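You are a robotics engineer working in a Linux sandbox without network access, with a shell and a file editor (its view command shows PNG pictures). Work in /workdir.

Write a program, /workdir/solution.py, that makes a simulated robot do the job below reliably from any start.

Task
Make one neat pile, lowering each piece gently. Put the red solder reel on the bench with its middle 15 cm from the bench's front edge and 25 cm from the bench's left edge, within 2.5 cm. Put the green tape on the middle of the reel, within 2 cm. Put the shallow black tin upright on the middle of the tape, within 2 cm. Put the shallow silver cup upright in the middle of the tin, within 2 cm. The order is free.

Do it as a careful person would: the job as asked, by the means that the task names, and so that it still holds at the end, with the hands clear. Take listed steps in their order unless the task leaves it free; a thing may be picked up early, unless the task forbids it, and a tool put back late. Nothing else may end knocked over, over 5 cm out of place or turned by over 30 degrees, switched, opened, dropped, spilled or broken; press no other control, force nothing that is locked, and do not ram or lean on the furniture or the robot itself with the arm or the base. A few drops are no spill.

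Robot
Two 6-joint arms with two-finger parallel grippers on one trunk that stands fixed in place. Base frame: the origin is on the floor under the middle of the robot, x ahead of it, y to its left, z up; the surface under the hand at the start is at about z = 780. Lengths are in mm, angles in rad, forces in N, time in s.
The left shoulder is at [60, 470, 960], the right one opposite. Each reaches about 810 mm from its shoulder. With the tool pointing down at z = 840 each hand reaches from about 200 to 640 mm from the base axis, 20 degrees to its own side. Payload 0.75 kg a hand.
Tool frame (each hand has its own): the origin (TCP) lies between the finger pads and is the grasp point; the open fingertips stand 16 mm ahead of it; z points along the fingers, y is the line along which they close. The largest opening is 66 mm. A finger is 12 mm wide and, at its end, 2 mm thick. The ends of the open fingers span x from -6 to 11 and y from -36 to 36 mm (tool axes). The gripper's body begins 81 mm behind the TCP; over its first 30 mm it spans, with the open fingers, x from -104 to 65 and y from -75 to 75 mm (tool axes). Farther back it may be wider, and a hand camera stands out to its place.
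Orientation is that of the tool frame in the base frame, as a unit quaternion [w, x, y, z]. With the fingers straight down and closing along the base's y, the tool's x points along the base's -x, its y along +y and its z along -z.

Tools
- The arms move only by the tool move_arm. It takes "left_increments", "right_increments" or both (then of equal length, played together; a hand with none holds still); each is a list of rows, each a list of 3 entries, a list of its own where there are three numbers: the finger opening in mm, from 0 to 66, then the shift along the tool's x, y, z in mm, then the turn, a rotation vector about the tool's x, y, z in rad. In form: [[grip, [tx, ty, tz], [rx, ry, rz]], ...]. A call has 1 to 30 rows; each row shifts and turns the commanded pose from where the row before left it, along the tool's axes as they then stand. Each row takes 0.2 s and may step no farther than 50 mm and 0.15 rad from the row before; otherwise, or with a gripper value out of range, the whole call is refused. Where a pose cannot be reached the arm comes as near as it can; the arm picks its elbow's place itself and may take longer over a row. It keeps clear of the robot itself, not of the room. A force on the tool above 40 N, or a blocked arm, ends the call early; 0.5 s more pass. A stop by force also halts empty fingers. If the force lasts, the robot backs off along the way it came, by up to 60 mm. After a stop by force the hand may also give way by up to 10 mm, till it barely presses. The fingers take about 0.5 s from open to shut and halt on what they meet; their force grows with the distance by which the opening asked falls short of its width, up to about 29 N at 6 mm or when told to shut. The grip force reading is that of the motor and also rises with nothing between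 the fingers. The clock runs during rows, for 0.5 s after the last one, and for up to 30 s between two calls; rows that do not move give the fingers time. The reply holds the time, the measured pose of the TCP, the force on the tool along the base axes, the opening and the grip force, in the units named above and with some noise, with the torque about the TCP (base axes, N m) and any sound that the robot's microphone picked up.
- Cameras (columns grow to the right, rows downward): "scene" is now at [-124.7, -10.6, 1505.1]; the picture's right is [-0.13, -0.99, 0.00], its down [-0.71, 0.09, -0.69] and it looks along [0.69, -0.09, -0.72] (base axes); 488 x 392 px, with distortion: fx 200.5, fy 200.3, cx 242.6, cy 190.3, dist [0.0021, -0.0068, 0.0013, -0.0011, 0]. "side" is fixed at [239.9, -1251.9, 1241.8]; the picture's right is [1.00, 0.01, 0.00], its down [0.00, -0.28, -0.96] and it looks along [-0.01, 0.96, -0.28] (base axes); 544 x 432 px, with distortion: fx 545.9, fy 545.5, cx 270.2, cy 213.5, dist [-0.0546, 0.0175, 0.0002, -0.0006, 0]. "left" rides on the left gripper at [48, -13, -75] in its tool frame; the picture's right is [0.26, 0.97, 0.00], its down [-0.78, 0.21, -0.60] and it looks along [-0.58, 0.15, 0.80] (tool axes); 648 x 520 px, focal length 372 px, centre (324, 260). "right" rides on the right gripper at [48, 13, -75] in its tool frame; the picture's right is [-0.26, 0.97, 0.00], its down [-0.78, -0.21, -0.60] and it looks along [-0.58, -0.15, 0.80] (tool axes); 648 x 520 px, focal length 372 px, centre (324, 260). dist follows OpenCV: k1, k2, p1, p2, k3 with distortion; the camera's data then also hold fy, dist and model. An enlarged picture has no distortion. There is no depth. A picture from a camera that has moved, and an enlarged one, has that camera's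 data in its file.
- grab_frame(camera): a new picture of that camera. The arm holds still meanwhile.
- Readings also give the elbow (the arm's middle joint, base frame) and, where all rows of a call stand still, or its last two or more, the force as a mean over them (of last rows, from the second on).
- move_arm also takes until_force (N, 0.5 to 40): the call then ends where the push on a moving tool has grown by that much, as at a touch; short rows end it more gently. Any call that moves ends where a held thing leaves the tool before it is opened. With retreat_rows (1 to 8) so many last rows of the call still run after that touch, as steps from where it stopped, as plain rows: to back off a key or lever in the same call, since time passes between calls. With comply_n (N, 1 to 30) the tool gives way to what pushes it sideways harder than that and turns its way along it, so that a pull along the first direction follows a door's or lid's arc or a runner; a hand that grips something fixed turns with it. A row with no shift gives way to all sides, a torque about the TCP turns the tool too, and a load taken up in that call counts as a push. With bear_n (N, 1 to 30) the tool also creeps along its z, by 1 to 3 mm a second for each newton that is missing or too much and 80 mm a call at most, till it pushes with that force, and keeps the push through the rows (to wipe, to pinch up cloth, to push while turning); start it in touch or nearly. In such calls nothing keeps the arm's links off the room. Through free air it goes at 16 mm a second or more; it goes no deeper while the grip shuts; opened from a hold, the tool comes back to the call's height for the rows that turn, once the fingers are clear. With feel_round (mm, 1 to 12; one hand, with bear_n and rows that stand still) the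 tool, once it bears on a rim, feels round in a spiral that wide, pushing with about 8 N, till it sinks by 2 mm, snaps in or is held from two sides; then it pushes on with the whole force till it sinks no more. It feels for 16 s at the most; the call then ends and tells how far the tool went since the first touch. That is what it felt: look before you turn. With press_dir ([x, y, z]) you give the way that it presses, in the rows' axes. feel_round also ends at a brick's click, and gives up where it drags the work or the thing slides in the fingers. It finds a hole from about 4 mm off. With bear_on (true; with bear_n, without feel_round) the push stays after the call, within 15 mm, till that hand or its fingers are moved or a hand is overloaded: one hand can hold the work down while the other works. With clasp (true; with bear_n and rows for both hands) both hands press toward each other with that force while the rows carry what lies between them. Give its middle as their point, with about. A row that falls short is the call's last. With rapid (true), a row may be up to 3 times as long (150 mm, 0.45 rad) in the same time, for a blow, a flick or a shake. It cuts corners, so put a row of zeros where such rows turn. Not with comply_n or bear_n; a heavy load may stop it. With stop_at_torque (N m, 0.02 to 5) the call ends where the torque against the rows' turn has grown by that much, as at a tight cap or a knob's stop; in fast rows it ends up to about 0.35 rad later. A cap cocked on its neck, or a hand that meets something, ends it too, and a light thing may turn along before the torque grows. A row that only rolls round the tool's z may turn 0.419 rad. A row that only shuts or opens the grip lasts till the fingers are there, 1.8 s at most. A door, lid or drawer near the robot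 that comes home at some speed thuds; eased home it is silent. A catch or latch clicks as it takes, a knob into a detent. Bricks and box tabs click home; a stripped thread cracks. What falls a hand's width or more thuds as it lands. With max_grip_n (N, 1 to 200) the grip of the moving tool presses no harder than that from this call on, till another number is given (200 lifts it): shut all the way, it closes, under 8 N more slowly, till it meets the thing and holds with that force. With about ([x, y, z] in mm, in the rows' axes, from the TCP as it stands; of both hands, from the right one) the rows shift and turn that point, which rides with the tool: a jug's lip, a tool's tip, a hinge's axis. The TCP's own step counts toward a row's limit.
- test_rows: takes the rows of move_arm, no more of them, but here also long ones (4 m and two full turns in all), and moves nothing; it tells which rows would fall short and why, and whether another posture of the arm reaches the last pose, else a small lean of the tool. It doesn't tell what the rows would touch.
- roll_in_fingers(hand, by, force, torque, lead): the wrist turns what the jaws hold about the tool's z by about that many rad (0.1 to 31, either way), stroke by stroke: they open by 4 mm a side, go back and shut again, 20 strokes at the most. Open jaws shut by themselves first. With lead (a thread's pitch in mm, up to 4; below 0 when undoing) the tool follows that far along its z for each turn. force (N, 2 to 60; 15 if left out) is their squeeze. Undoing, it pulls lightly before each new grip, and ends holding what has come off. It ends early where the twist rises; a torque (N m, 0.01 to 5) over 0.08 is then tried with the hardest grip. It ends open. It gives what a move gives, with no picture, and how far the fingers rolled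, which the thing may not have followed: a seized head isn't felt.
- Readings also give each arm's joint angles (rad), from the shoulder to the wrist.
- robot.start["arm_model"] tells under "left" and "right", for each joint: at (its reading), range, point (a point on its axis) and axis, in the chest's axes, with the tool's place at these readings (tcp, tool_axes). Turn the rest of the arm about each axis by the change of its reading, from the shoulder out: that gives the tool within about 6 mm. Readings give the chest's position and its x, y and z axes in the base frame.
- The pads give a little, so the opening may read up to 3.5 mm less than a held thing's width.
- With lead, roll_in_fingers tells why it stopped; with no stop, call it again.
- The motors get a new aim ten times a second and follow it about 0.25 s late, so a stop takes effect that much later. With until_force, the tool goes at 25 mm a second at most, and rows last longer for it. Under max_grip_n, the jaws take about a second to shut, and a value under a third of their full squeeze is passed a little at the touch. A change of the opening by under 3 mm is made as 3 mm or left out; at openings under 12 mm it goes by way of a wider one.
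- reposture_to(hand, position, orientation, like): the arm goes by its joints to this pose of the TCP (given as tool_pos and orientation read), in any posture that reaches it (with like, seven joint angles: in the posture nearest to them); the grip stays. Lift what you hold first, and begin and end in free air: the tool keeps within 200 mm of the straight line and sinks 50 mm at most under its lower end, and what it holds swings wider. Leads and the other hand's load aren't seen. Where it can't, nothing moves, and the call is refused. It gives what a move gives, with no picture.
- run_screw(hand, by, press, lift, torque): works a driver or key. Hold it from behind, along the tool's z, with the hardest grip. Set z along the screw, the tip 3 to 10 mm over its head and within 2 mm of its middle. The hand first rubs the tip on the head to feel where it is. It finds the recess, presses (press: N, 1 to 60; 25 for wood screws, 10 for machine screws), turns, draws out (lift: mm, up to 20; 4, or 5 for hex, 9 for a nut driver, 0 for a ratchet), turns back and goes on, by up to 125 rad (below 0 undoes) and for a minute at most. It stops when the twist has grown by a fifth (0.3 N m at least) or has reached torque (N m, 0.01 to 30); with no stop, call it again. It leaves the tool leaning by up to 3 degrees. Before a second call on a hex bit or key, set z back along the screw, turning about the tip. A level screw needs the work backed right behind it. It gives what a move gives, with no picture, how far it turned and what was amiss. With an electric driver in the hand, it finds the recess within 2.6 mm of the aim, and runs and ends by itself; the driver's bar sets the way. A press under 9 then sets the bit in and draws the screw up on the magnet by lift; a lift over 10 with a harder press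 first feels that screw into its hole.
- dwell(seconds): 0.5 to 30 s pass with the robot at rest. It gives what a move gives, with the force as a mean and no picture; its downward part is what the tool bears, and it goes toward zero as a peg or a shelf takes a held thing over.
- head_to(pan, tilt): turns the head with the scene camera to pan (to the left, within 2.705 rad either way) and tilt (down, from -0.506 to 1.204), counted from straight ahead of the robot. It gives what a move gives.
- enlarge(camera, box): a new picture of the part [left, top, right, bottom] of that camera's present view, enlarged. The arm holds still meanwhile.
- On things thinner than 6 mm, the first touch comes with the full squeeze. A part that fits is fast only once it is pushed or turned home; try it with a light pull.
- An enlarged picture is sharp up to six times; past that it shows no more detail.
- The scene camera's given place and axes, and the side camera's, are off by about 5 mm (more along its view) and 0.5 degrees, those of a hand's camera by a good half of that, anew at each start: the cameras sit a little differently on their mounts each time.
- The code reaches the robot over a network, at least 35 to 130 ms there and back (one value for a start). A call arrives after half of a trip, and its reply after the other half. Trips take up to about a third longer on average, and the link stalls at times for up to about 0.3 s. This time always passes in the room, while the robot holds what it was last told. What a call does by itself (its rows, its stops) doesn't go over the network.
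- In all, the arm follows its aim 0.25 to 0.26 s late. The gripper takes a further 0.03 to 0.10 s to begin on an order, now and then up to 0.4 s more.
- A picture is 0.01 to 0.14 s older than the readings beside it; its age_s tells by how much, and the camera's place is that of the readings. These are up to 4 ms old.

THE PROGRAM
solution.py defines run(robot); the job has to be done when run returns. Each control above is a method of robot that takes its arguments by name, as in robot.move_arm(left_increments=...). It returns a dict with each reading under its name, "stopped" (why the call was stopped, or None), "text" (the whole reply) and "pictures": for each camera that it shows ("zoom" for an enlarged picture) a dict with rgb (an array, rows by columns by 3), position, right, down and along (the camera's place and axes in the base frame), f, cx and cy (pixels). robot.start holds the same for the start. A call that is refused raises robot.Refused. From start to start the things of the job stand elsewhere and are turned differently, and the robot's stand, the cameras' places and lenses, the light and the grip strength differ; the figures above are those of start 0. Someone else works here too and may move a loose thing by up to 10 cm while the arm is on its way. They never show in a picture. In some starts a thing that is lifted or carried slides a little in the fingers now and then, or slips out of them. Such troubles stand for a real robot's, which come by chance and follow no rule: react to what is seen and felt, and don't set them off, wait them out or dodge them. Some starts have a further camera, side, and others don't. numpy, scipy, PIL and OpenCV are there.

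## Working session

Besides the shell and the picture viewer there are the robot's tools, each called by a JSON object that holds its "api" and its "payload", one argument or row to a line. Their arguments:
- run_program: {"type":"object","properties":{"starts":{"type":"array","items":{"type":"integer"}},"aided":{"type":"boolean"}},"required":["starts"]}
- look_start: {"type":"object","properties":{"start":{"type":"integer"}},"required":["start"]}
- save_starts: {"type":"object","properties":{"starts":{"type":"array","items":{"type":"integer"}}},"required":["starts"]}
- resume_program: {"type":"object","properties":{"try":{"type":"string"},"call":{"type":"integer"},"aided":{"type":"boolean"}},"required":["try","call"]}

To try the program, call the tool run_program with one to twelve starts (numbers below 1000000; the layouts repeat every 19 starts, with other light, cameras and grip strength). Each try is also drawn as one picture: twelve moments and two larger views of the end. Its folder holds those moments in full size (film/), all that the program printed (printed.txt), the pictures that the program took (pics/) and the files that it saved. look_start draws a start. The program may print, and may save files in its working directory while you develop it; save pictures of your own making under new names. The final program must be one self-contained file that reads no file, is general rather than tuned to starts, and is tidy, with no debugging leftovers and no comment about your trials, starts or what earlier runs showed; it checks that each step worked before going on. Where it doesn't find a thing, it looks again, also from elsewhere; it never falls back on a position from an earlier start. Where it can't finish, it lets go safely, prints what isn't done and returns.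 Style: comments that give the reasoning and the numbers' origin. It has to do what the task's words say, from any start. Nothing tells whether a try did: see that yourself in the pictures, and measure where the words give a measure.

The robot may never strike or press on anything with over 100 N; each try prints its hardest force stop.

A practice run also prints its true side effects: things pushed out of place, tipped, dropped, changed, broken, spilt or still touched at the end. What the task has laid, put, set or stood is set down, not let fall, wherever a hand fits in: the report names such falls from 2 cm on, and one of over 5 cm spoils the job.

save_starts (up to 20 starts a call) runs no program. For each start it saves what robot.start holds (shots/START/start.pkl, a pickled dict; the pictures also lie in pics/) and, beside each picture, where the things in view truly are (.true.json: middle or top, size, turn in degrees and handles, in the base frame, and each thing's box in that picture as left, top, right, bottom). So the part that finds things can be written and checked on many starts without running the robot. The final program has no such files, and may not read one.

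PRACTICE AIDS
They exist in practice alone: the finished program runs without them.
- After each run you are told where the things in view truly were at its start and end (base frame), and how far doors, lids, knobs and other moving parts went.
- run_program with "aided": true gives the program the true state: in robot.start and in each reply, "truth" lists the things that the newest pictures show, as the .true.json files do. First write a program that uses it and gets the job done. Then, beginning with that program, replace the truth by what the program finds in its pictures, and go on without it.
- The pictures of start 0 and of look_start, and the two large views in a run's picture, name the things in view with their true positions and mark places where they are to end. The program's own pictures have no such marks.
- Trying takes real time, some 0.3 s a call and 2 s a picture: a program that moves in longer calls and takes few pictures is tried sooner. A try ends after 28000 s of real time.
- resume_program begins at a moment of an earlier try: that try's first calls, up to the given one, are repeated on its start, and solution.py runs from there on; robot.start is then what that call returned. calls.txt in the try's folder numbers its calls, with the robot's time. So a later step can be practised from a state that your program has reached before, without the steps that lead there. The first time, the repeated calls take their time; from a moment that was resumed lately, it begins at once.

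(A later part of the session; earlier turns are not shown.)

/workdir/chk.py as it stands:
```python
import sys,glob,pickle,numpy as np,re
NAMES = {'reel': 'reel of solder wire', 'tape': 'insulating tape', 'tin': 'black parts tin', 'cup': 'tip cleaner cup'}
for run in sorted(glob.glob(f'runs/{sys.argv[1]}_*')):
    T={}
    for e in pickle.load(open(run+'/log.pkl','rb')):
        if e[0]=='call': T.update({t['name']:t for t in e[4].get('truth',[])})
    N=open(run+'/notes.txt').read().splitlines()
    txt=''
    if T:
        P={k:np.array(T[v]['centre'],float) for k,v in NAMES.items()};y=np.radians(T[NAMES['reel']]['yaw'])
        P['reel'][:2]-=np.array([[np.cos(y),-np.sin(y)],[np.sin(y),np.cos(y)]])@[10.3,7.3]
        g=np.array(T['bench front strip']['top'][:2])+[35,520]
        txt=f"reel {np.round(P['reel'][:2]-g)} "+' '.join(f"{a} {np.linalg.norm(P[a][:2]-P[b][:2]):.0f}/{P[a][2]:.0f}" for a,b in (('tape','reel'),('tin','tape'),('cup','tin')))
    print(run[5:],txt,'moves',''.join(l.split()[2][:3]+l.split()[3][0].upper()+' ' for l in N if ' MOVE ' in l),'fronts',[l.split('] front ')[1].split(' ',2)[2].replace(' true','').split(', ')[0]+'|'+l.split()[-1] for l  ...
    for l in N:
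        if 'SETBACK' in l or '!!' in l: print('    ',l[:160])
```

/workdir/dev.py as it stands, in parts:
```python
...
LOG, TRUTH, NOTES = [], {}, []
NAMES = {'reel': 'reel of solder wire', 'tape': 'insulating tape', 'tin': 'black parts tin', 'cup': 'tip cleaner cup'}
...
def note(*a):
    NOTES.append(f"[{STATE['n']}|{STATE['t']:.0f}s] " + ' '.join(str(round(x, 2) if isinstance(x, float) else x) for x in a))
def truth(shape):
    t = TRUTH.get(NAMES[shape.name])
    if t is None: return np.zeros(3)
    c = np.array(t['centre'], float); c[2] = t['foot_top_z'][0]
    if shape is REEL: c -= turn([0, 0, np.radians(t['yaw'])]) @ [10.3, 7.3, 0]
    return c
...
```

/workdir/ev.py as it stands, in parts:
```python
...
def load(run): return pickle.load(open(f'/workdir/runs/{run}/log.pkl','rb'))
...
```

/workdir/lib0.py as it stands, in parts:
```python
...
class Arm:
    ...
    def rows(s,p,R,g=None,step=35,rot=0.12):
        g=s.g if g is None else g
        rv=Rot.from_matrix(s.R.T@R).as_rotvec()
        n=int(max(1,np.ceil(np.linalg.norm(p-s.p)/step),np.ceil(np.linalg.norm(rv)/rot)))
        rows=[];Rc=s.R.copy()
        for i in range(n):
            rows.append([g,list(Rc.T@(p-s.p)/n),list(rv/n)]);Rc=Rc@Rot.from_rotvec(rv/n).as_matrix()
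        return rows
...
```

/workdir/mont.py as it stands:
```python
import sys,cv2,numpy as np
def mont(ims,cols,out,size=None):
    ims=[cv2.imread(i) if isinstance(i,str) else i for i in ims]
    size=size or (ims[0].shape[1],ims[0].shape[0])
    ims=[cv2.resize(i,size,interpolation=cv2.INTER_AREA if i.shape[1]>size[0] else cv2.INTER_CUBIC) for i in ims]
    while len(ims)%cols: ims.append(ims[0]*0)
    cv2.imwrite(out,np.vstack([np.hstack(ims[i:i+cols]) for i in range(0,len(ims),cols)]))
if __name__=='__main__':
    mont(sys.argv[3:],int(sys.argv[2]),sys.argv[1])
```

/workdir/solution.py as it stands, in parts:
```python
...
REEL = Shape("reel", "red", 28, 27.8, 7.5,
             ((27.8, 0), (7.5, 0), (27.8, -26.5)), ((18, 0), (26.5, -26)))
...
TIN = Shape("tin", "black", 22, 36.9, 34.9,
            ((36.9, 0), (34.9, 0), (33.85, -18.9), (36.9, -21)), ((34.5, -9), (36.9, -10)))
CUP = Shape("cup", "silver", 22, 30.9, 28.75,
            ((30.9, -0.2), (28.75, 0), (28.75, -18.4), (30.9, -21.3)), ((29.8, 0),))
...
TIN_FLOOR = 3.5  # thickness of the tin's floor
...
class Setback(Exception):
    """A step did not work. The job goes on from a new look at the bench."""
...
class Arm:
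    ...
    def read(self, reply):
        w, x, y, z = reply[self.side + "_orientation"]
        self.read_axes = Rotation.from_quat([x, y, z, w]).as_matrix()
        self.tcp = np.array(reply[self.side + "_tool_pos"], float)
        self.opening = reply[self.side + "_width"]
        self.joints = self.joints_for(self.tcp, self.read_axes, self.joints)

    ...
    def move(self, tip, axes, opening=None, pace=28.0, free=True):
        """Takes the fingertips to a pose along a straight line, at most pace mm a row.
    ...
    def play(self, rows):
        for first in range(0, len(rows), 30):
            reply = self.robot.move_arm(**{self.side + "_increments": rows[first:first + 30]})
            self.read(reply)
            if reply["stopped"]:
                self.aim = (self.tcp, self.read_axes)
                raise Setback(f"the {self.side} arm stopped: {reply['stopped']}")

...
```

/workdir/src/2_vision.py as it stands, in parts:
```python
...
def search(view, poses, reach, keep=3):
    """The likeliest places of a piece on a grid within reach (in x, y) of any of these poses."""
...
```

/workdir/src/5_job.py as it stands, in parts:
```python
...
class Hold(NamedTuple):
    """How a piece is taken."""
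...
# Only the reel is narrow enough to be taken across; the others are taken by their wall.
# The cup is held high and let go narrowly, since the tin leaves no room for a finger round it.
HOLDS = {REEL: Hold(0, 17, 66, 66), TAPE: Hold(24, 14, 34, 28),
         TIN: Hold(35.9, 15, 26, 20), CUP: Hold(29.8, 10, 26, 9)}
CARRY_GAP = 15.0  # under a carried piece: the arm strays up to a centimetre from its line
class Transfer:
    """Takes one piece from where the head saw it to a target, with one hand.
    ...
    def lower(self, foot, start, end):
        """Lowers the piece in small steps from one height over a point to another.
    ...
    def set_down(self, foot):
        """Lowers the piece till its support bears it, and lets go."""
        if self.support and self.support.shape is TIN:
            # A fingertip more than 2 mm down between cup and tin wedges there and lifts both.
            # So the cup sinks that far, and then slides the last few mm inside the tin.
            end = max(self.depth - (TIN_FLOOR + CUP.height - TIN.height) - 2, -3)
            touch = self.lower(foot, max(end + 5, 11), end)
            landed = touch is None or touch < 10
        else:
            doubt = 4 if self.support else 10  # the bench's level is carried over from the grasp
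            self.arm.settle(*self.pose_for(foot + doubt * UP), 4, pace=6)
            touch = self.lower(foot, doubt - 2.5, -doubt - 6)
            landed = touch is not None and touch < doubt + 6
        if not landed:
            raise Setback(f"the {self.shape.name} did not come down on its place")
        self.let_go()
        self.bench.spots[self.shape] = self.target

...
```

```bash
cd /workdir; python3 chk.py 009; for s in 14 15 31; do echo == $s; sed -n '/MOVE tin/,/MOVE cup/p' runs/009_start$s/notes.txt | grep -E "held|support|drift|lower|let go|survey tin" | cut -c1-130; done; sed -n '/MOVE cup/,$p' runs/009_start15/notes.txt | grep -vE "settle|sight|survey (reel|tape)" | cut -c1-150
```

```text
009_start14 reel [-1. -1.] tape 0/817 tin 7/838 cup 1/842 moves reeL tapR tinR cupR  fronts ['(37|32.0', '(39|43.0', '(38|32.0', '(41|43.0']
009_start15 reel [-1. -0.] tape 0/817 tin 8/838 cup 1/842 moves reeL tapL tinR cupR cupR  fronts ['(42|46.0', '(65|61.0', '(43|46.0', '(59|61.0']
     [169|235s] !! stopped in row 6 (right hand): the held thing left the tool; the commanded pose is now the measured one {}
     [169|235s] SETBACK the right arm stopped: stopped in row 6 (right hand): the held thing left the tool; the commanded pose is now the measured one true [ 261. -1
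009_start16 reel [-1.  1.] tape 1/817 tin 4/838 cup 1/842 moves reeR tapR tinR cupR  fronts ['(35|34.0', '(57|51.0', '(37|34.0']
009_start17 reel [0. 2.] tape 2/817 tin 4/838 cup 2/842 moves reeL tapL tinR cupR  fronts ['(56|55.0', '(72|68.0', '(51|55.0']
009_start18 reel [2. 3.] tape 4/817 tin 4/838 cup 1/842 moves reeL tapL tinR cupR  fronts ['(36|40.0', '(72|69.0', '(37|40.0']
009_start24 reel [1. 5.] tape 5/817 tin 5/838 cup 1/842 moves reeR tapR tinR cupR  fronts ['(73|72.0', '(82|86.0', '(73|72.0']
009_start28 reel [-3. -2.] tape 0/817 tin 4/838 cup 2/842 moves reeL tapR tapR tinR cupR  fronts ['(53|52.0', '(73|68.0', '(49|52.0']
     [85|133s] SETBACK the tape is not where it was seen true [350.  14. 780.]
009_start31 reel [8. 3.] tape 1/817 tin 8/838 cup 1/842 moves reeR tapR tinR cupR  fronts ['(23|28.0', '(27|35.0', '(27|28.0']
== 14
[148|211s]   held [  0.8 -36.2   2.8] [  1.9  -1.8 -57.2] 2.0 fit 0.64 true [ 354. -178.  791.]
[152|218s]   held [  1.  -35.4   2.5] [  1.   -2.5 -57.2] 2.0 fit 0.57 true [413. -61. 842.]
[152|218s]   support [-0.6  0.7  1.3] 0.5 fit 0.88 true [349. -31. 808.]
[154|220s]   held [  1.4 -33.9   0.8] [ -0.   -3.4 -57.2] 2.0 fit 0.77 true [381. -46. 837.]
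[154|220s]   drift [-0.6 -0.6 -0.1] fit 0.84
[156|223s]   held [  1.  -35.8   3.2] [  1.6  -2.2 -57.2] 2.0 fit 0.61 true [349. -32. 836.]
[158|226s]   lower 1.5 [ 0.6 -0.7 -0.2] true [348. -31. 827.]
[159|227s]   lower -1.0 [ 1.7  1.3 -0.8] true [349. -29. 827.]
[160|229s]   lower -3.5 [ 0.9  1.2 -1.6] true [348. -29. 827.]
[161|230s]   lower -6.0 [ 0.3  0.3 -1.9] true [347. -30. 826.]
[162|232s]   lower -8.5 [ 2.6  4.  -2.5] true [349. -27. 827.]
[166|237s]   let go 20.1 [ 0.3  0.3 14.9] None 0.49 true [350. -27. 827.]
[171|245s] survey tin [354.8 -22.1 849. ] dz 0 tilt 0.3 fit 0.69 on tape true [350. -27. 827.]
== 15
[128|181s]   held [  1.3 -36.1   4.4] [ -3.   -1.5 -57.2] 1.9 fit 0.63 true [ 379. -142.  791.]
[132|188s]   held [  2.  -35.6   8. ] [ -2.1  -2.1 -57.2] 1.9 fit 0.64 true [416. -10. 842.]
[132|188s]   support [-2.3  1.5  0.2] 0.7 fit 0.89 true [349.  19. 808.]
[135|192s]   held [  2.5 -35.7   8.7] [ -3.7  -2.2 -57.1] 1.9 fit 0.6 true [383.   6. 841.]
[135|192s]   drift [-0.8 -0.  -0. ] fit 0.86
[138|195s]   held [  2.  -36.1   9.1] [ -2.9  -1.8 -57.2] 1.9 fit 0.6 true [347.  17. 837.]
[140|198s]   lower 1.5 [-0.5 -0.3  0.2] true [347.  19. 828.]
[141|200s]   lower -1.0 [ 0.9  1.3 -0.7] true [348.  21. 827.]
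[142|201s]   lower -3.5 [-0.  -0.2 -2.2] true [347.  19. 826.]
[143|202s]   lower -6.0 [ 0.2  0.7 -2.5] true [347.  20. 826.]
[144|204s]   lower -8.5 [ 1.2  3.2 -3.4] true [348.  22. 826.]
[148|208s]   let go 19.7 [ 0.8 -1.   9.5] None None true [349.  22. 827.]
[153|217s] survey tin [346.7  20.7 849. ] dz -5 tilt 1.1 fit 0.71 on tape true [349.  22. 827.]
== 31
[137|194s]   held [  0.5 -36.3   4.4] [  2.1  -1.7 -57.2] 2.4 fit 0.62 true [ 312. -266.  794.]
[141|202s]   held [  0.6 -36.2   3.9] [  2.4  -2.2 -57.2] 2.4 fit 0.59 true [ 419. -112.  844.]
[141|202s]   support [-4.5 -7.7  2. ] 0.9 fit 0.89 true [358. -77. 808.]
[144|206s]   held [  1.  -34.3   2.3] [ -0.4  -3.6 -57.2] 2.4 fit 0.7 true [386. -97. 842.]
[144|206s]   drift [ 1.5  3.6 -0.1] fit 0.89
[146|208s]   held [  0.6 -36.6   5. ] [  1.6  -2.1 -57.2] 2.4 fit 0.61 true [357. -77. 837.]
[148|211s]   lower 1.5 [1.  0.5 1.3] true [356. -75. 831.]
[149|213s]   lower -1.0 [ 0.1 -0.1 -1. ] true [355. -76. 828.]
[150|214s]   lower -3.5 [ 0.7  0.3 -2.7] true [355. -75. 827.]
[151|216s]   lower -6.0 [ 0.8  0.5 -3.1] true [356. -75. 827.]
[152|217s]   lower -8.5 [ 1.1  1.  -3.4] true [356. -75. 827.]
[157|223s]   let go 20.5 [ 0.5 -0.4 15. ] None 0.68 true [356. -75. 827.]
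[164|232s] survey tin [359.6 -73.4 849. ] dz 5 tilt 0.5 fit 0.68 on tape true [356. -75. 827.]
[158|217s] MOVE cup right swivel -0.8 lean 0.1 side -1 cost 9.4 rank 3 to [346.7  20.7 830.5]
[166|230s]   at grasp [  1.4 -29.3   6.7] offset [ 3.   4.4 -0.4]
[168|233s]   shut 3.2 [  1.3 -29.8   6.7]
[169|235s] !! stopped in row 6 (right hand): the held thing left the tool; the commanded pose is now the measured one {}
[169|235s] SETBACK the right arm stopped: stopped in row 6 (right hand): the held thing left the tool; the commanded pose is now the measured one true
[177|244s] survey cup [ 255.7 -164.4  802. ] dz 1 tilt 0.5 fit 0.72 on None true [ 261. -164.  780.]
[177|244s] survey tin [346.7  20.7 849. ] dz -5 tilt 1.1 fit 0.7 on tape true [349.  22. 827.]
[183|244s] MOVE cup right swivel -1.2 lean 0.1 side -1 cost 10.6 rank 5 to [346.7  20.7 830.5]
[191|259s]   at grasp [  0.7 -29.4   5.9] offset [ 3.1  4.6 -0.8]
[193|261s]   shut 2.7 [  0.3 -29.8   6. ]
[195|263s]   held [  1.3 -29.4   4.4] [ -5.    1.8 -57.1] 2.7 fit 0.76 true [ 260. -163.  796.]
[199|274s]   held [  2.1 -29.3   4.7] [ -5.    1.6 -57.1] 2.7 fit 0.71 true [417.  -6. 865.]
[199|274s]   support [-3.1  1.6  0.8] 1.1 fit 0.74 true [349.  22. 827.]
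[202|278s]   held [  2.  -29.3   4.9] [ -5.3   1.6 -57. ] 2.7 fit 0.75 true [382.   8. 861.]
[202|278s]   drift [-0.5  0.1 -0.5] fit 0.66
[204|280s]   held [  2.2 -29.1   4.4] [ -5.3   1.5 -57. ] 2.7 fit 0.8 true [348.  23. 860.]
[204|280s]   miss [ -0.7  -0.5 -11.2] 0.49 true [  1.  -1. -33.]
[209|285s]   held [  2.  -29.4   4.4] [ -5.2   1.4 -57. ] 2.7 fit 0.8 true [347.  22. 854.]
[209|285s]   miss [ 0.7  0.7 -5.1] 0.54 true [  2.   0. -27.]
[211|288s]   lower 11.0 [ 0.3 -0.1 10.4] true [348.  22. 840.]
[213|290s]   lower 8.5 [0.7 0.7 9. ] true [348.  23. 839.]
[215|291s]   lower 6.0 [-0.7  1.   6.1] true [347.  23. 836.]
[219|295s]   let go 9.2 [-1.  -0.3  8.2] None 0.61 true [344.  25. 831.]
[222|303s] survey tin [340.6  24.7 849. ] dz -8 tilt 2.6 fit 0.68 on tape true [343.  26. 827.]
[222|303s] survey cup [341.2  23.1 852.5] dz 4 tilt 0.7 fit 0.73 on tin true [344.  25. 831.]
[223|303s] cpu 40.9
```

```bash
cd /workdir && cat > slides.py <<'E'
import glob,re,sys,numpy as np
for f in sorted(glob.glob('runs/*/notes.txt')):
    if f[5:8]<sys.argv[1]: continue
    cur=None;out=[]
    for l in open(f):
        if ' MOVE ' in l: cur=[l.split()[2]];out.append(cur)
        m=re.search(r'\|(\d+)s\]\s+(shut \S+|held) \[\s*(\S+)\s+(\S+)\s+(\S+?)\s*\]',l)
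        if m and cur: cur.append((int(m[1]),float(m[5])))
        if '!!' in l and cur: cur.append((int(re.search(r'\|(\d+)s',l)[1]),99))
    for c in out:
        z=[x[1] for x in c[1:]]
        if z and max(z)-min(z)>3.4: print(f[5:-10],c[0],' '.join(f'{t-c[1][0]}s:{v}' for t,v in c[1:]))
E
python3 slides.py 005
```

```text
006_start2 cup 0s:6.7 1s:6.1 8s:11.8 14s:11.5 16s:99
006_start4 cup 0s:6.3 2s:99
009_start15 tin 0s:1.9 3s:4.4 10s:8.0 14s:8.7 17s:9.1
009_start15 cup 0s:6.7 2s:99
009_start18 tin 0s:0.5 3s:3.0 11s:3.4 14s:1.9 17s:-0.1
```

```bash
cd /workdir && python3 - <<'E'
s=open('src/5_job.py').read()
old=s[s.index("            # A fingertip more than 2 mm down"):s.index("            landed = touch is None or touch < 10")]
new='''            # A fingertip between cup and tin wedges there, or shoves the tin as it opens. So the
            # tips stop at the tin's rim, and the cup slides the last few mm inside the tin.
            end = max(self.depth - (TIN_FLOOR + CUP.height - TIN.height) + 0.5, -3)
            touch = self.lower(foot, max(end + 5, 13), end)
'''
s=s.replace(old,new).replace("touch is None or touch < 10","touch is None or touch < 12")
s=s.replace("""# The cup is held high and let go narrowly, since the tin leaves no room for a finger round it.
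""","""# The cup is held high, since the tin leaves no room for a finger round it.
""").replace("CUP: Hold(29.8, 10, 26, 9)","CUP: Hold(29.8, 10, 26, 12)")
open('src/5_job.py','w').write(s)
E
cat > fault.py <<'E'

CUPS = {0:(238,-255),1:(280,-41),2:(251,-126),3:(337,-264),4:(265,-102),5:(336,-286),6:(315,-189),7:(243,-136),8:(227,-164),9:(318,-301),10:(232,20),11:(247,-218),12:(228,-110),13:(262,-30),14:(243,-175),15:(261,-167),16:(301,-125),17:(268,-188),18:(240,-195)}
FAULTS = None
_check = Transfer.check_hold
def check_hold(self):
    global FAULTS
    if FAULTS is None:
        FAULTS = list(TABLE.get(min(CUPS, key=lambda k: np.hypot(*(truth(CUP)[:2] - CUPS[k]))), []))
    self.checks = getattr(self, 'checks', 0) + 1
    if FAULTS and FAULTS[0][:2] == (self.shape.name, self.checks):
        f = FAULTS.pop(0); arm = self.arm
        if len(f) > 2: arm.move(arm.tip + np.array(f[2]), arm.axes, pace=10)
        if f[-1] == 'fail': raise Setback('injected')
        arm.play([[min(arm.opening + 12, 66), [0, 0, 0], [0, 0, 0]]] * 6)
        if self.shape is not REEL: arm.play([[0, [0, 0, 0], [0, 0, 0]]] * 3)
        else: arm.opening = 0
        note('!! FAULT', f, [{k: v for k, v in TRUTH[n].items() if k in ('centre', 'tilt', 'up', 'foot_top_z')} for n in NAMES.values()])
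    return _check(self)
Transfer.check_hold = check_hold
E
cat > build.py <<'E'
import sys,glob
s=''.join(open(f).read() for f in sorted(glob.glob('src/*.py')))
if 'final' in sys.argv: s=''.join(l for l in s.splitlines(True) if '#DEV' not in l)
else: s+=open('dev.py').read()
if 'fault' in sys.argv: s+='TABLE = '+sys.argv[-1]+'\n'+open('fault.py').read()
open('solution.py','w').write(s);compile(s,'solution.py','exec');print(len(s.splitlines()),'lines')
E
python3 build.py fault "{0:[('cup',3)],1:[('cup',2)],3:[('tin',3)],4:[('tin',2),('cup',4,(8,5,0))],6:[('tape',3),('cup',2,(0,0,0),'fail')],7:[('reel',2,(10,25,0)),('tin',4,(14,0,0))]}"; python3 - <<'E'
import json
d=json.load(open('/workdir/shots/0/pics/000_scene.true.json'));d=d if isinstance(d,list) else list(d.values())[0]
print([t for t in d if 'cup' in t['name']] if isinstance(d,list) else d)
E
```

```text
1241 lines
0.0
```

{"api": "run_program", "payload": {
  "starts": [19,20,22,23,25,26],
  "aided": true
}}

```text
start 19: the program ran to its end; ended at 912 s after 640 calls; force stops 0; side effects: none; picture: runs/010_start19/film.png
truly, at the start (base frame, mm): reel of solder wire middle [356.0, 24.0, 794.0], turned 8.0 degrees; bench front strip top [315.0, -600.0, 780.0], turned -90.0 degrees; insulating tape middle [244.0, 44.0, 789.0], turned -100.0 degrees; black parts tin middle [340.0, -335.0, 791.0], turned -73.0 degrees; tip cleaner cup middle [238.0, -255.0, 791.0], turned 58.0 degrees; sponge middle [460.0, 90.0, 796.0]; pliers middle [497.0, -339.0, 788.0], turned -106.0 degrees; green penlight cell middle [490.0, -520.0, 787.0], turned -66.0 degrees; dusting brush middle [487.0, -110.0, 788.0], turned -89.0 degrees; white penlight cell middle [498.0, -582.0, 787.0], turned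 -138.0 degrees; flux brush middle [585.0, -350.0, 788.0], turned -77.0 degrees; cross screwdriver middle [575.0, -565.0, 795.0], turned -107.0 degrees; mug middle [625.0, 105.0, 827.0], turned 110.0 degrees; blown glass fuse middle [620.0, -50.0, 783.0], turned -50.0 degrees; glass fuse middle [616.0, -100.0, 783.0], turned -70.0 degrees; desk fan vanes middle [728.0, -400.0, 1045.0], turned to 0.0 degrees (shut 0.0, open 180.0)
truly, at the end (base frame, mm): reel of solder wire middle [363.0, -74.0, 794.0], turned 3.0 degrees; bench front strip top [315.0, -600.0, 780.0], turned -90.0 degrees; insulating tape middle [355.0, -81.0, 817.0], turned -159.0 degrees; black parts tin middle [355.0, -78.0, 838.0], turned -134.0 degrees; tip cleaner cup middle [396.0, -203.0, 791.0], turned -132.0 degrees; green penlight cell middle [490.0, -520.0, 787.0], turned -66.0 degrees; white penlight cell middle [498.0, -582.0, 787.0], turned -138.0 degrees; pliers middle [497.0, -339.0, 788.0], turned -106.0 degrees; cross screwdriver middle [575.0, -565.0, 795.0], turned -107.0 degrees; sponge middle [460.0, 90.0, 796.0]; flux brush middle [585.0, -350.0, 788.0], turned -77.0 degrees; desk fan vanes middle [728.0, -400.0, 1045.0], turned to 0.0 degrees (shut 0.0, open 180.0); green timing board middle [530.0, -760.0, 785.0], turned -90.0 degrees; desk fan speed dial middle [700.0, -400.0, 827.0], turned to 0.0 degrees (shut 0.0, open 120.0); mug middle [625.0, 105.0, 827.0], turned 110.0 degrees
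truly, parts that move: desk fan vanes turns from 0 (shut) to 180 (open) degrees: 0 at the start, 0 to 0 on the way, 0 at the end; desk fan speed dial turns from 0 (shut) to 120 (open) degrees: 0 at the start, 0 to 0 on the way, 0 at the end; top drawer chest drawer slides from 0 (shut) to 315 (open) mm: 0 at the start, 0 to 0 on the way, 0 at the end; second drawer chest drawer slides from 0 (shut) to 315 (open) mm: 0 at the start, 0 to 0 on the way, 0 at the end
solution.py:1135: RuntimeWarning: invalid value encountered in arccos
  note('MOVE', way.shape.name, way.arm.side, 'swivel', way.swivel, 'lean', round(np.arccos(-way.end_axes[2, 2]), 1), 'side', way.side, 'cost', way.cost, 'rank', ways.index(way), 'to', target.foot)  #DEV
Starting over with the tape: the right hand is held back.
Starting over with the cup: the right arm stopped: stopped in row 11 (right hand): the held thing left the tool; the commanded pose is now the measured one.
Starting over with the cup: the cup has slipped.
Starting over with the cup: the cup did not come down on its place.
Starting over with the cup: the right arm stopped: stopped in row 10 (right hand): the held thing left the tool; the commanded pose is now the measured one.
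Not done: the cup.

start 20: the program ran to its end; ended at 354 s after 236 calls; force stops 0; side effects: none; picture: runs/010_start20/film.png
truly, at the start (base frame, mm): reel of solder wire middle [402.0, 79.0, 794.0], turned -113.0 degrees; bench front strip top [365.0, -550.0, 780.0], turned -90.0 degrees; insulating tape middle [282.0, 75.0, 789.0], turned -11.0 degrees; black parts tin middle [387.0, -193.0, 791.0], turned 90.0 degrees; tip cleaner cup middle [280.0, -41.0, 791.0], turned -66.0 degrees; sponge middle [510.0, 140.0, 796.0]; dusting brush middle [537.0, -60.0, 788.0], turned -89.0 degrees; pliers middle [547.0, -289.0, 788.0], turned -106.0 degrees; mug middle [675.0, 155.0, 827.0], turned 110.0 degrees; blown glass fuse middle [670.0, 0.0, 783.0], turned -50.0 degrees; bulged brown capacitor middle [698.0, 44.0, 789.0], turned -130.0 degrees; flux brush middle [635.0, -300.0, 788.0], turned -77.0 degrees; ceramic fuse middle [662.0, -100.0, 783.0], turned -90.0 degrees; block battery middle [685.0, -165.0, 804.0], turned -55.0 degrees; glass fuse middle [666.0, -50.0, 783.0], turned -70.0 degrees; small blue capacitor middle [707.0, -24.0, 786.0], turned -30.0 degrees
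truly, at the end (base frame, mm): reel of solder wire middle [396.0, -42.0, 794.0], turned -122.0 degrees; bench front strip top [365.0, -550.0, 780.0], turned -90.0 degrees; insulating tape middle [394.0, -29.0, 817.0], turned -31.0 degrees; black parts tin middle [395.0, -19.0, 838.0], turned 100.0 degrees; tip cleaner cup middle [395.0, -20.0, 842.0], turned -151.0 degrees; green penlight cell middle [540.0, -470.0, 787.0], turned -66.0 degrees; white penlight cell middle [548.0, -532.0, 787.0], turned -138.0 degrees; sponge middle [510.0, 140.0, 796.0]; cross screwdriver middle [625.0, -515.0, 795.0], turned -107.0 degrees; pliers middle [547.0, -289.0, 788.0], turned -106.0 degrees; green timing board middle [580.0, -710.0, 785.0], turned -90.0 degrees; flux brush middle [635.0, -300.0, 788.0], turned -77.0 degrees
truly, parts that move: top drawer chest drawer slides from 0 (shut) to 315 (open) mm: 0 at the start, 0 to 0 on the way, 0 at the end; second drawer chest drawer slides from 0 (shut) to 315 (open) mm: 0 at the start, 0 to 0 on the way, 0 at the end
Starting over with the cup: the cup has slipped.
The pile stands at its place.

start 22: the program ran to its end; ended at 320 s after 228 calls; force stops 0; side effects: none; picture: runs/010_start22/film.png
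truly, at the start (base frame, mm): reel of solder wire middle [427.0, 60.0, 794.0], turned -90.0 degrees; bench front strip top [365.0, -550.0, 780.0], turned -90.0 degrees; insulating tape middle [297.0, 94.0, 789.0], turned 147.0 degrees; black parts tin middle [439.0, -221.0, 791.0], turned 10.0 degrees; tip cleaner cup middle [337.0, -264.0, 791.0], turned 3.0 degrees; pliers middle [547.0, -289.0, 788.0], turned -106.0 degrees; dusting brush middle [537.0, -60.0, 788.0], turned -89.0 degrees; sponge middle [510.0, 140.0, 796.0]; flux brush middle [635.0, -300.0, 788.0], turned -77.0 degrees; green penlight cell middle [540.0, -470.0, 787.0], turned -66.0 degrees; block battery middle [685.0, -165.0, 804.0], turned -55.0 degrees; ceramic fuse middle [662.0, -100.0, 783.0], turned -90.0 degrees; glass fuse middle [666.0, -50.0, 783.0], turned -70.0 degrees; big black capacitor middle [702.0, -94.0, 791.0], turned -70.0 degrees; desk fan vanes middle [778.0, -350.0, 1045.0], turned to 0.0 degrees (shut 0.0, open 180.0); white penlight cell middle [548.0, -532.0, 787.0], turned -138.0 degrees
truly, at the end (base frame, mm): reel of solder wire middle [403.0, -40.0, 794.0], turned -98.0 degrees; bench front strip top [365.0, -550.0, 780.0], turned -90.0 degrees; insulating tape middle [397.0, -30.0, 817.0], turned 150.0 degrees; black parts tin middle [398.0, -28.0, 838.0], turned 27.0 degrees; tip cleaner cup middle [398.0, -28.0, 842.0], turned 17.0 degrees; green penlight cell middle [540.0, -470.0, 787.0], turned -66.0 degrees; white penlight cell middle [548.0, -532.0, 787.0], turned -138.0 degrees; sponge middle [510.0, 140.0, 796.0]; pliers middle [547.0, -289.0, 788.0], turned -106.0 degrees; cross screwdriver middle [625.0, -515.0, 795.0], turned -107.0 degrees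; green timing board middle [580.0, -710.0, 785.0], turned -90.0 degrees; flux brush middle [635.0, -300.0, 788.0], turned -77.0 degrees; mug middle [675.0, 155.0, 827.0], turned 110.0 degrees
truly, parts that move: desk fan vanes turns from 0 (shut) to 180 (open) degrees: 0 at the start, 0 to 0 on the way, 0 at the end; top drawer chest drawer slides from 0 (shut) to 315 (open) mm: 0 at the start, 0 to 0 on the way, 0 at the end
The pile stands at its place.

start 23: the program ran to its end; ended at 595 s after 386 calls; force stops 2, the hardest at 40 N; side effects: none; picture: runs/010_start23/film.png
truly, at the start (base frame, mm): reel of solder wire middle [377.0, 60.0, 794.0], turned -90.0 degrees; bench front strip top [315.0, -550.0, 780.0], turned -90.0 degrees; insulating tape middle [273.0, 115.0, 789.0], turned 52.0 degrees; black parts tin middle [370.0, -207.0, 791.0], turned 22.0 degrees; tip cleaner cup middle [265.0, -102.0, 791.0], turned 92.0 degrees; sponge middle [460.0, 140.0, 796.0]; dusting brush middle [487.0, -60.0, 788.0], turned -89.0 degrees; pliers middle [497.0, -289.0, 788.0], turned -106.0 degrees; mug middle [625.0, 155.0, 827.0], turned 110.0 degrees; blown glass fuse middle [620.0, 0.0, 783.0], turned -50.0 degrees; bulged brown capacitor middle [648.0, 44.0, 789.0], turned -130.0 degrees; glass fuse middle [616.0, -50.0, 783.0], turned -70.0 degrees; ceramic fuse middle [612.0, -100.0, 783.0], turned -90.0 degrees; dark blue capacitor middle [642.0, -56.0, 788.0], turned 25.0 degrees; small blue capacitor middle [657.0, -25.0, 786.0], turned -30.0 degrees; flux brush middle [585.0, -300.0, 788.0], turned -77.0 degrees
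truly, at the end (base frame, mm): reel of solder wire middle [341.0, -32.0, 794.0], turned 168.0 degrees; bench front strip top [315.0, -550.0, 780.0], turned -90.0 degrees; insulating tape middle [354.0, -30.0, 817.0], turned 21.0 degrees; black parts tin middle [356.0, -29.0, 838.0], turned 1.0 degrees; tip cleaner cup middle [356.0, -31.0, 842.0], turned 97.0 degrees; green penlight cell middle [490.0, -470.0, 787.0], turned -66.0 degrees; white penlight cell middle [498.0, -532.0, 787.0], turned -138.0 degrees; sponge middle [460.0, 140.0, 796.0]; cross screwdriver middle [575.0, -515.0, 795.0], turned -107.0 degrees; pliers middle [497.0, -289.0, 788.0], turned -106.0 degrees; green timing board middle [530.0, -710.0, 785.0], turned -90.0 degrees; flux brush middle [585.0, -300.0, 788.0], turned -77.0 degrees; mug middle [625.0, 155.0, 827.0], turned 110.0 degrees; desk fan vanes middle [728.0, -350.0, 1045.0], turned to 0.0 degrees (shut 0.0, open 180.0); desk fan speed dial middle [700.0, -350.0, 827.0], turned to 0.0 degrees (shut 0.0, open 120.0); cement resistor middle [500.0, -820.0, 784.0], turned -20.0 degrees
truly, parts that move: desk fan vanes turns from 0 (shut) to 180 (open) degrees: 0 at the start, 0 to 0 on the way, 0 at the end; desk fan speed dial turns from 0 (shut) to 120 (open) degrees: 0 at the start, 0 to 0 on the way, 0 at the end; third third small parts cabinet drawer slides from 0 (shut) to 125 (open) mm: 0 at the start, 0 to 0 on the way, 0 at the end; second third small parts cabinet drawer slides from 0 (shut) to 125 (open) mm: 0 at the start, 0 to 0 on the way, 0 at the end
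Looking again: the left arm stopped: stopped in row 3 (left hand): the force on the tool passed its limit at 40 N (the readings are from after the stop); the commanded pose is now the measured one.
Looking again: the left arm stopped: stopped in row 4 (left hand): the force on the tool passed its limit at 40 N (the readings are from after the stop); the commanded pose is now the measured one.
Starting over with the tin: the tin has slipped.
Starting over with the tin: the tape is not where it was seen.
Starting over with the cup: the cup has slipped.
The pile stands at its place.

start 25: the program ran to its end; ended at 375 s after 269 calls; force stops 0; side effects: none; picture: runs/010_start25/film.png
truly, at the start (base frame, mm): reel of solder wire middle [399.0, 52.0, 794.0], turned 107.0 degrees; bench front strip top [365.0, -550.0, 780.0], turned -90.0 degrees; insulating tape middle [294.0, 102.0, 789.0], turned -10.0 degrees; black parts tin middle [448.0, -173.0, 791.0], turned -84.0 degrees; tip cleaner cup middle [315.0, -189.0, 791.0], turned 1.0 degrees; pliers middle [547.0, -289.0, 788.0], turned -106.0 degrees; dusting brush middle [537.0, -60.0, 788.0], turned -89.0 degrees; sponge middle [510.0, 140.0, 796.0]; flux brush middle [635.0, -300.0, 788.0], turned -77.0 degrees; green penlight cell middle [540.0, -470.0, 787.0], turned -66.0 degrees; block battery middle [685.0, -165.0, 804.0], turned -55.0 degrees; ceramic fuse middle [662.0, -100.0, 783.0], turned -90.0 degrees; glass fuse middle [666.0, -50.0, 783.0], turned -70.0 degrees; big black capacitor middle [702.0, -94.0, 791.0], turned -70.0 degrees; white penlight cell middle [548.0, -532.0, 787.0], turned -138.0 degrees; desk fan vanes middle [778.0, -350.0, 1045.0], turned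 to 0.0 degrees (shut 0.0, open 180.0)
truly, at the end (base frame, mm): reel of solder wire middle [394.0, -23.0, 794.0], turned 102.0 degrees; bench front strip top [365.0, -550.0, 780.0], turned -90.0 degrees; insulating tape middle [402.0, -32.0, 817.0], turned -9.0 degrees; black parts tin middle [396.0, -29.0, 838.0], turned -79.0 degrees; tip cleaner cup middle [397.0, -29.0, 842.0], turned 23.0 degrees; green penlight cell middle [540.0, -470.0, 787.0], turned -66.0 degrees; white penlight cell middle [548.0, -532.0, 787.0], turned -138.0 degrees; sponge middle [510.0, 140.0, 796.0]; pliers middle [547.0, -289.0, 788.0], turned -106.0 degrees; cross screwdriver middle [625.0, -515.0, 795.0], turned -107.0 degrees; green timing board middle [580.0, -710.0, 785.0], turned -90.0 degrees; flux brush middle [635.0, -300.0, 788.0], turned -77.0 degrees; mug middle [675.0, 155.0, 827.0], turned 110.0 degrees
truly, parts that move: desk fan vanes turns from 0 (shut) to 180 (open) degrees: 0 at the start, 0 to 0 on the way, 0 at the end; top drawer chest drawer slides from 0 (shut) to 315 (open) mm: 0 at the start, 0 to 0 on the way, 0 at the end
Starting over with the tin: the tin is not where it was seen.
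Starting over with the cup: injected.
The pile stands at its place.

start 26: the program ran to its end; ended at 337 s after 239 calls; force stops 0; side effects: none; picture: runs/010_start26/film.png
truly, at the start (base frame, mm): reel of solder wire middle [377.0, 10.0, 794.0], turned -90.0 degrees; bench front strip top [315.0, -600.0, 780.0], turned -90.0 degrees; insulating tape middle [266.0, 43.0, 789.0], turned 123.0 degrees; black parts tin middle [313.0, -265.0, 791.0], turned 163.0 degrees; tip cleaner cup middle [243.0, -136.0, 791.0], turned -178.0 degrees; sponge middle [460.0, 90.0, 796.0]; pliers middle [497.0, -339.0, 788.0], turned -106.0 degrees; dusting brush middle [487.0, -110.0, 788.0], turned -89.0 degrees; flux brush middle [585.0, -350.0, 788.0], turned -77.0 degrees; green penlight cell middle [490.0, -520.0, 787.0], turned -66.0 degrees; mug middle [625.0, 105.0, 827.0], turned 110.0 degrees; blown glass fuse middle [620.0, -50.0, 783.0], turned -50.0 degrees; bulged brown capacitor middle [648.0, -6.0, 789.0], turned -130.0 degrees; glass fuse middle [616.0, -100.0, 783.0], turned -70.0 degrees; block battery middle [635.0, -215.0, 804.0], turned -55.0 degrees; white penlight cell middle [498.0, -582.0, 787.0], turned -138.0 degrees
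truly, at the end (base frame, mm): reel of solder wire middle [356.0, -92.0, 794.0], turned -97.0 degrees; bench front strip top [315.0, -600.0, 780.0], turned -90.0 degrees; insulating tape middle [353.0, -80.0, 817.0], turned 133.0 degrees; black parts tin middle [352.0, -81.0, 838.0], turned 178.0 degrees; tip cleaner cup middle [351.0, -80.0, 842.0], turned -138.0 degrees; green penlight cell middle [490.0, -520.0, 787.0], turned -66.0 degrees; white penlight cell middle [498.0, -582.0, 787.0], turned -138.0 degrees; pliers middle [497.0, -339.0, 788.0], turned -106.0 degrees; cross screwdriver middle [575.0, -565.0, 795.0], turned -107.0 degrees; sponge middle [460.0, 90.0, 796.0]; flux brush middle [585.0, -350.0, 788.0], turned -77.0 degrees; desk fan vanes middle [728.0, -400.0, 1045.0], turned to 0.0 degrees (shut 0.0, open 180.0); desk fan speed dial middle [700.0, -400.0, 827.0], turned to 0.0 degrees (shut 0.0, open 120.0); green timing board middle [530.0, -760.0, 785.0], turned -90.0 degrees; mug middle [625.0, 105.0, 827.0], turned 110.0 degrees
truly, parts that move: desk fan vanes turns from 0 (shut) to 180 (open) degrees: 0 at the start, 0 to 0 on the way, 0 at the end; desk fan speed dial turns from 0 (shut) to 120 (open) degrees: 0 at the start, 0 to 0 on the way, 0 at the end; top drawer chest drawer slides from 0 (shut) to 315 (open) mm: 0 at the start, 0 to 0 on the way, 0 at the end; second drawer chest drawer slides from 0 (shut) to 315 (open) mm: 0 at the start, 0 to 0 on the way, 0 at the end
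Starting over with the reel: the reel has slipped.
The pile stands at its place.
```

```bash
cd /workdir && python3 chk.py 010 | cut -c1-200 | grep -v "FAULT\|!! stopped"; echo; sed -n '1,/goal/p' runs/010_start23/notes.txt | grep -v survey| cut -c1-150; sed -n 20,36p runs/010_start23/calls.txt
```

```text
010_start19 reel [ 3. -2.] tape 2/817 tin 3/838 cup 132/791 moves reeR tapR tapR tinR cupR cupR tinR cupR tinR tapR tapR cupR tapR cupR tinR  fronts ['(34|38.0', '(43|44.0', '(32|38.0']
     [85|124s] SETBACK the right hand is held back true [244.  44. 780.]
     [206|268s] SETBACK the right arm stopped: stopped in row 11 (right hand): the held thing left the tool; the commanded pose is now the measured one true [ 288. -
     [237|312s] SETBACK the cup has slipped true [ 390. -106.  768.]
     [319|444s] SETBACK the cup did not come down on its place true [343. -66. 842.]
     [498|725s] SETBACK the right arm stopped: stopped in row 10 (right hand): the held thing left the tool; the commanded pose is now the measured one true [ 407. -
010_start20 reel [-5.  1.] tape 1/817 tin 10/838 cup 1/842 moves reeL tapR tinR cupR cupR  fronts ['(29|30.0', '(34|32.0', '(37|30.0']
     [172|264s] !! None {'heard': 'thud'}
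     [174|265s] SETBACK the cup has slipped true [464. -64. 780.]
010_start22 reel [-3.  1.] tape 1/817 tin 2/838 cup 0/842 moves reeL tapL tinR tinR cupR  fronts ['(45|47.0', '(91|87.0', '(50|47.0']
010_start23 reel [3. 3.] tape 3/817 tin 2/838 cup 2/842 moves reeL tapL tinR tinR tapL reeR tapL tinR cupR  fronts ['(48|65.0', '(70|73.0', '(66|65.0', '(48|73.0', '(61|65.0']
     [80|132s] SETBACK the left arm stopped: stopped in row 3 (left hand): the force on the tool passed its limit at 40 N (the readings are from after the stop); the
     [81|133s] SETBACK the left arm stopped: stopped in row 4 (left hand): the force on the tool passed its limit at 40 N (the readings are from after the stop); the
     [146|223s] SETBACK the tin has slipped true [417. -61. 780.]
     [174|280s] SETBACK the tape is not where it was seen true [411. -63. 841.]
     [379|583s] SETBACK the cup has slipped true [356. -31. 831.]
010_start25 reel [ 3. -2.] tape 1/817 tin 7/838 cup 1/842 moves reeL tapL tinR tinR cupR cupR  fronts ['(45|44.0', '(62|65.0', '(40|44.0']
     [117|172s] SETBACK the tin is not where it was seen true [ 425. -247.  780.]
     [186|268s] SETBACK injected true [462. -63. 865.]
010_start26 reel [ 0. -1.] tape 3/817 tin 1/838 cup 1/842 moves reeR reeR tapR tinR cupR  fronts ['(38|43.0', '(70|66.0', '(40|43.0']
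     [54|90s] SETBACK the reel has slipped true [362.6 -55.1 780. ]

[7|7s] left mount [-0.3 -1.2  3.5]
[12|14s] right mount [-2.3 -0.3  0. ]
[19|14s] left [(284, np.float64(0.77)), (284, np.float64(0.76)), (284, np.float64(0.76))]
[22|35s] front cup right (48, -227, np.float64(0.58)) true 65.0
[25|46s] front tape left (70, -213, np.float64(0.7)) true 73.0
[28|59s] front cup right (66, -209, np.float64(0.61)) true 65.0
[36|71s] front tape left (48, -235, np.float64(0.46)) true 73.0
[44|86s] front cup right (61, -213, np.float64(0.76)) true 65.0
[49|86s] goal [361.6 -26.  780. ] [-0.1 57.3  0. ] true (350.0, -30.0)
20 28.7 s move_arm
21 28.8 s grab_frame
22 35.2 s move_arm
23 40.6 s move_arm
24 40.8 s grab_frame
25 45.6 s move_arm
26 52.4 s move_arm
27 52.6 s grab_frame
28 59.0 s move_arm
29 60.1 s enlarge
30 60.4 s enlarge
31 60.8 s enlarge
32 61.1 s enlarge
33 61.4 s enlarge
34 65.7 s move_arm
35 65.8 s grab_frame
36 70.9 s move_arm
```

View /workdir/runs/010_start23/film.png

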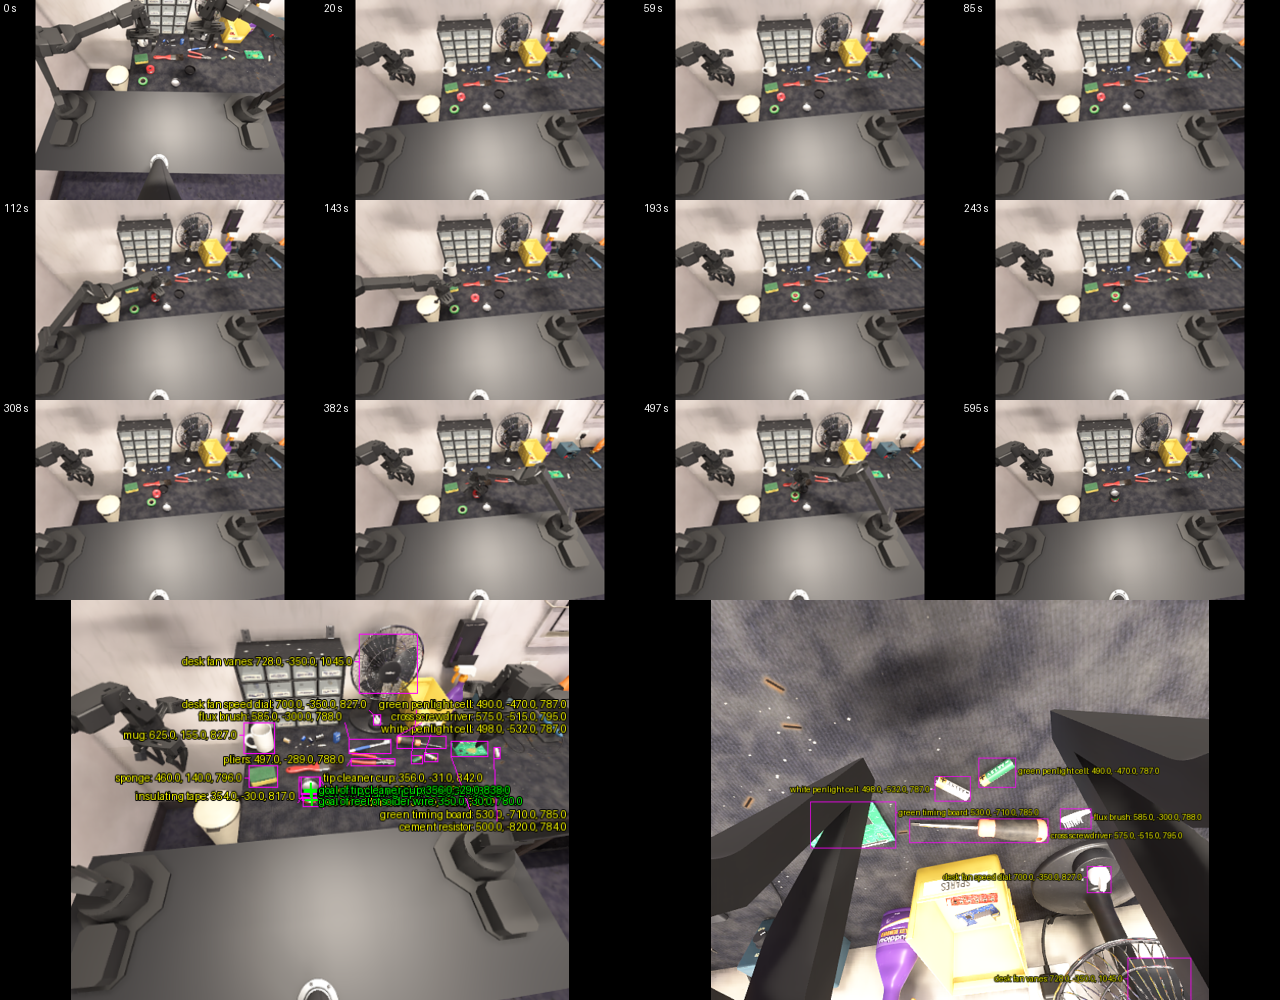

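```bash
cd /workdir && python3 - <<'E'
from ev import *
for e in load('010_start23'):
    if e[0]=='call' and 76<=e[1]<=83 and e[2]=='move_arm':
        r=e[4];s=list(e[3])[0][:-11];rows=list(e[3].values())[0]
        print(e[1],s,len(rows),'t',r['t'],r[s+'_tool_pos'],'F',r[s+'_contact_force'],'T',r[s+'_torque'],'J',r[s+'_joint angles'],(r['stopped'] or '')[:30])
        if e[1] in(80,81): print(np.array([x[1]+[100*y for y in x[2]] for x in rows[:5]]))
E
grep -A14 "MOVE reel left" runs/010_start23/notes.txt | head -1;  grep -E "^\[(7[0-9]|8[0-3])\|" runs/010_start23/notes.txt | cut -c1-130
echo; sed -n '/MOVE tape/,/SETBACK/p' runs/010_start19/notes.txt | head -12 | cut -c1-150
```

```text
76 left 6 t 126.2 [352.5, -26.3, 825.9] F [6.2, -11.1, -7.2] T [-0.13, -0.19, 0.01] J [1.042, 1.0, 0.0, 0.726, -0.012, 1.44, 0.014] 
78 left 7 t 128.7 [352.2, -27.4, 848.8] F [0.5, -2.3, -8.6] T [-0.2, -0.2, -0.01] J [1.042, 0.99, 0.0, 0.67, -0.005, 1.51, 0.016] 
79 left 6 t 130.6 [349.2, -22.1, 909.8] F [-1.4, 3.5, -9.2] T [-0.29, -0.28, 0.08] J [1.042, 0.935, 0.0, 0.571, -0.005, 1.663, 0.014] 
80 left 16 t 131.8 [349.9, -19.2, 918.6] F [-16.6, 30.0, -5.7] T [-0.25, -0.24, 0.04] J [1.038, 0.89, 0.0, 0.627, -0.007, 1.632, 0.023] stopped in row 3 (left hand): 
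[[ 0.9  0.   3.6  0.4  0.6 -0.9]
 [ 4.6  2.5 -1.5  0.  -0.  -0.8]
 [12.8  7.  -4.2 -0.  -0.  -2.2]
 [19.3 11.2 -6.4 -0.  -0.  -3.3]
 [24.2 15.1 -8.2 -0.  -0.  -4.2]]
81 left 16 t 133.1 [349.2, -14.9, 922.3] F [-17.0, 29.0, -7.1] T [-0.2, -0.19, 0.01] J [1.035, 0.853, 0.0, 0.684, -0.003, 1.606, 0.026] stopped in row 4 (left hand): 
[[ -0.9  -0.4 -19.4   0.3  -3.7  -0.6]
 [  4.5   2.5  -1.4  -0.    0.   -0.8]
 [ 12.5   7.1  -4.   -0.    0.1  -2.1]
 [ 18.9  11.3  -6.2  -0.    0.1  -3.2]
 [ 23.7  15.2  -7.9  -0.    0.1  -4.1]]
82 left 16 t 137.0 [332.0, 328.6, 1024.7] F [14.3, -9.2, 3.4] T [-0.11, -0.36, 0.01] J [0.485, -0.162, 0.0, 1.871, -0.009, 1.438, -0.03] 
[50|86s] MOVE reel left swivel 0.0 lean 0.1 side -1 cost 10.5 rank 0 to [361.6 -26.  780. ]
[70|116s]   lower 0.0 [-0.6 -1.6  1. ] true [350.2 -29.8 780. ]
[71|118s]   lower -2.5 [-0.6 -1.5  0.8] true [350.4 -29.7 780. ]
[72|119s]   lower -5.0 [-0.3 -1.8  0.9] true [350.2 -29.8 780. ]
[77|126s]   let go 65.8 [ 0.   1.5 13.2] None 0.84 true [351.2 -28.8 780. ]
[80|132s] !! stopped in row 3 (left hand): the force on the tool passed its limit at 40 N (the readings are from after the stop); 
[80|132s] SETBACK the left arm stopped: stopped in row 3 (left hand): the force on the tool passed its limit at 40 N (the readings
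[81|133s] !! stopped in row 4 (left hand): the force on the tool passed its limit at 40 N (the readings are from after the stop); 
[81|133s] SETBACK the left arm stopped: stopped in row 4 (left hand): the force on the tool passed its limit at 40 N (the readings

[77|108s] MOVE tape right swivel -1.2 lean 0.0 side -1 cost 10.6 rank 8 to [342.8 -84.4 808. ]
[80|118s]   sight [12.5 -0.8 -0.9] tilt 0.5 fit 0.91
[82|120s]   sight [-0.1 -0.2  0. ] tilt 0.3 fit 0.92
[85|124s] SETBACK the right hand is held back true [244.  44. 780.]
[108|136s] MOVE tape right swivel 0.0 lean 0.0 side 1 cost 12.0 rank 12 to [342.8 -84.4 808. ]
[111|146s]   sight [12.1 -0.4 -0.3] tilt 0.3 fit 0.93
[113|148s]   sight [-0.5  0.1 -0.2] tilt 0.0 fit 0.93
[114|150s]   settle 0 [ 0.4 -0.3  0.4]
[115|150s]   sight [ 0.1 -0.1 -0.6] tilt 0.1 fit 0.93
[116|153s]   settle 0 [ 0.8 -1.4  0.7]
[117|153s]   sight [-0.3 -0.1 -0.3] tilt 0.1 fit 0.91
[117|153s]   at grasp [ 1.8 25.5  3.1] offset [11.8 -0.9 -1.5]
```

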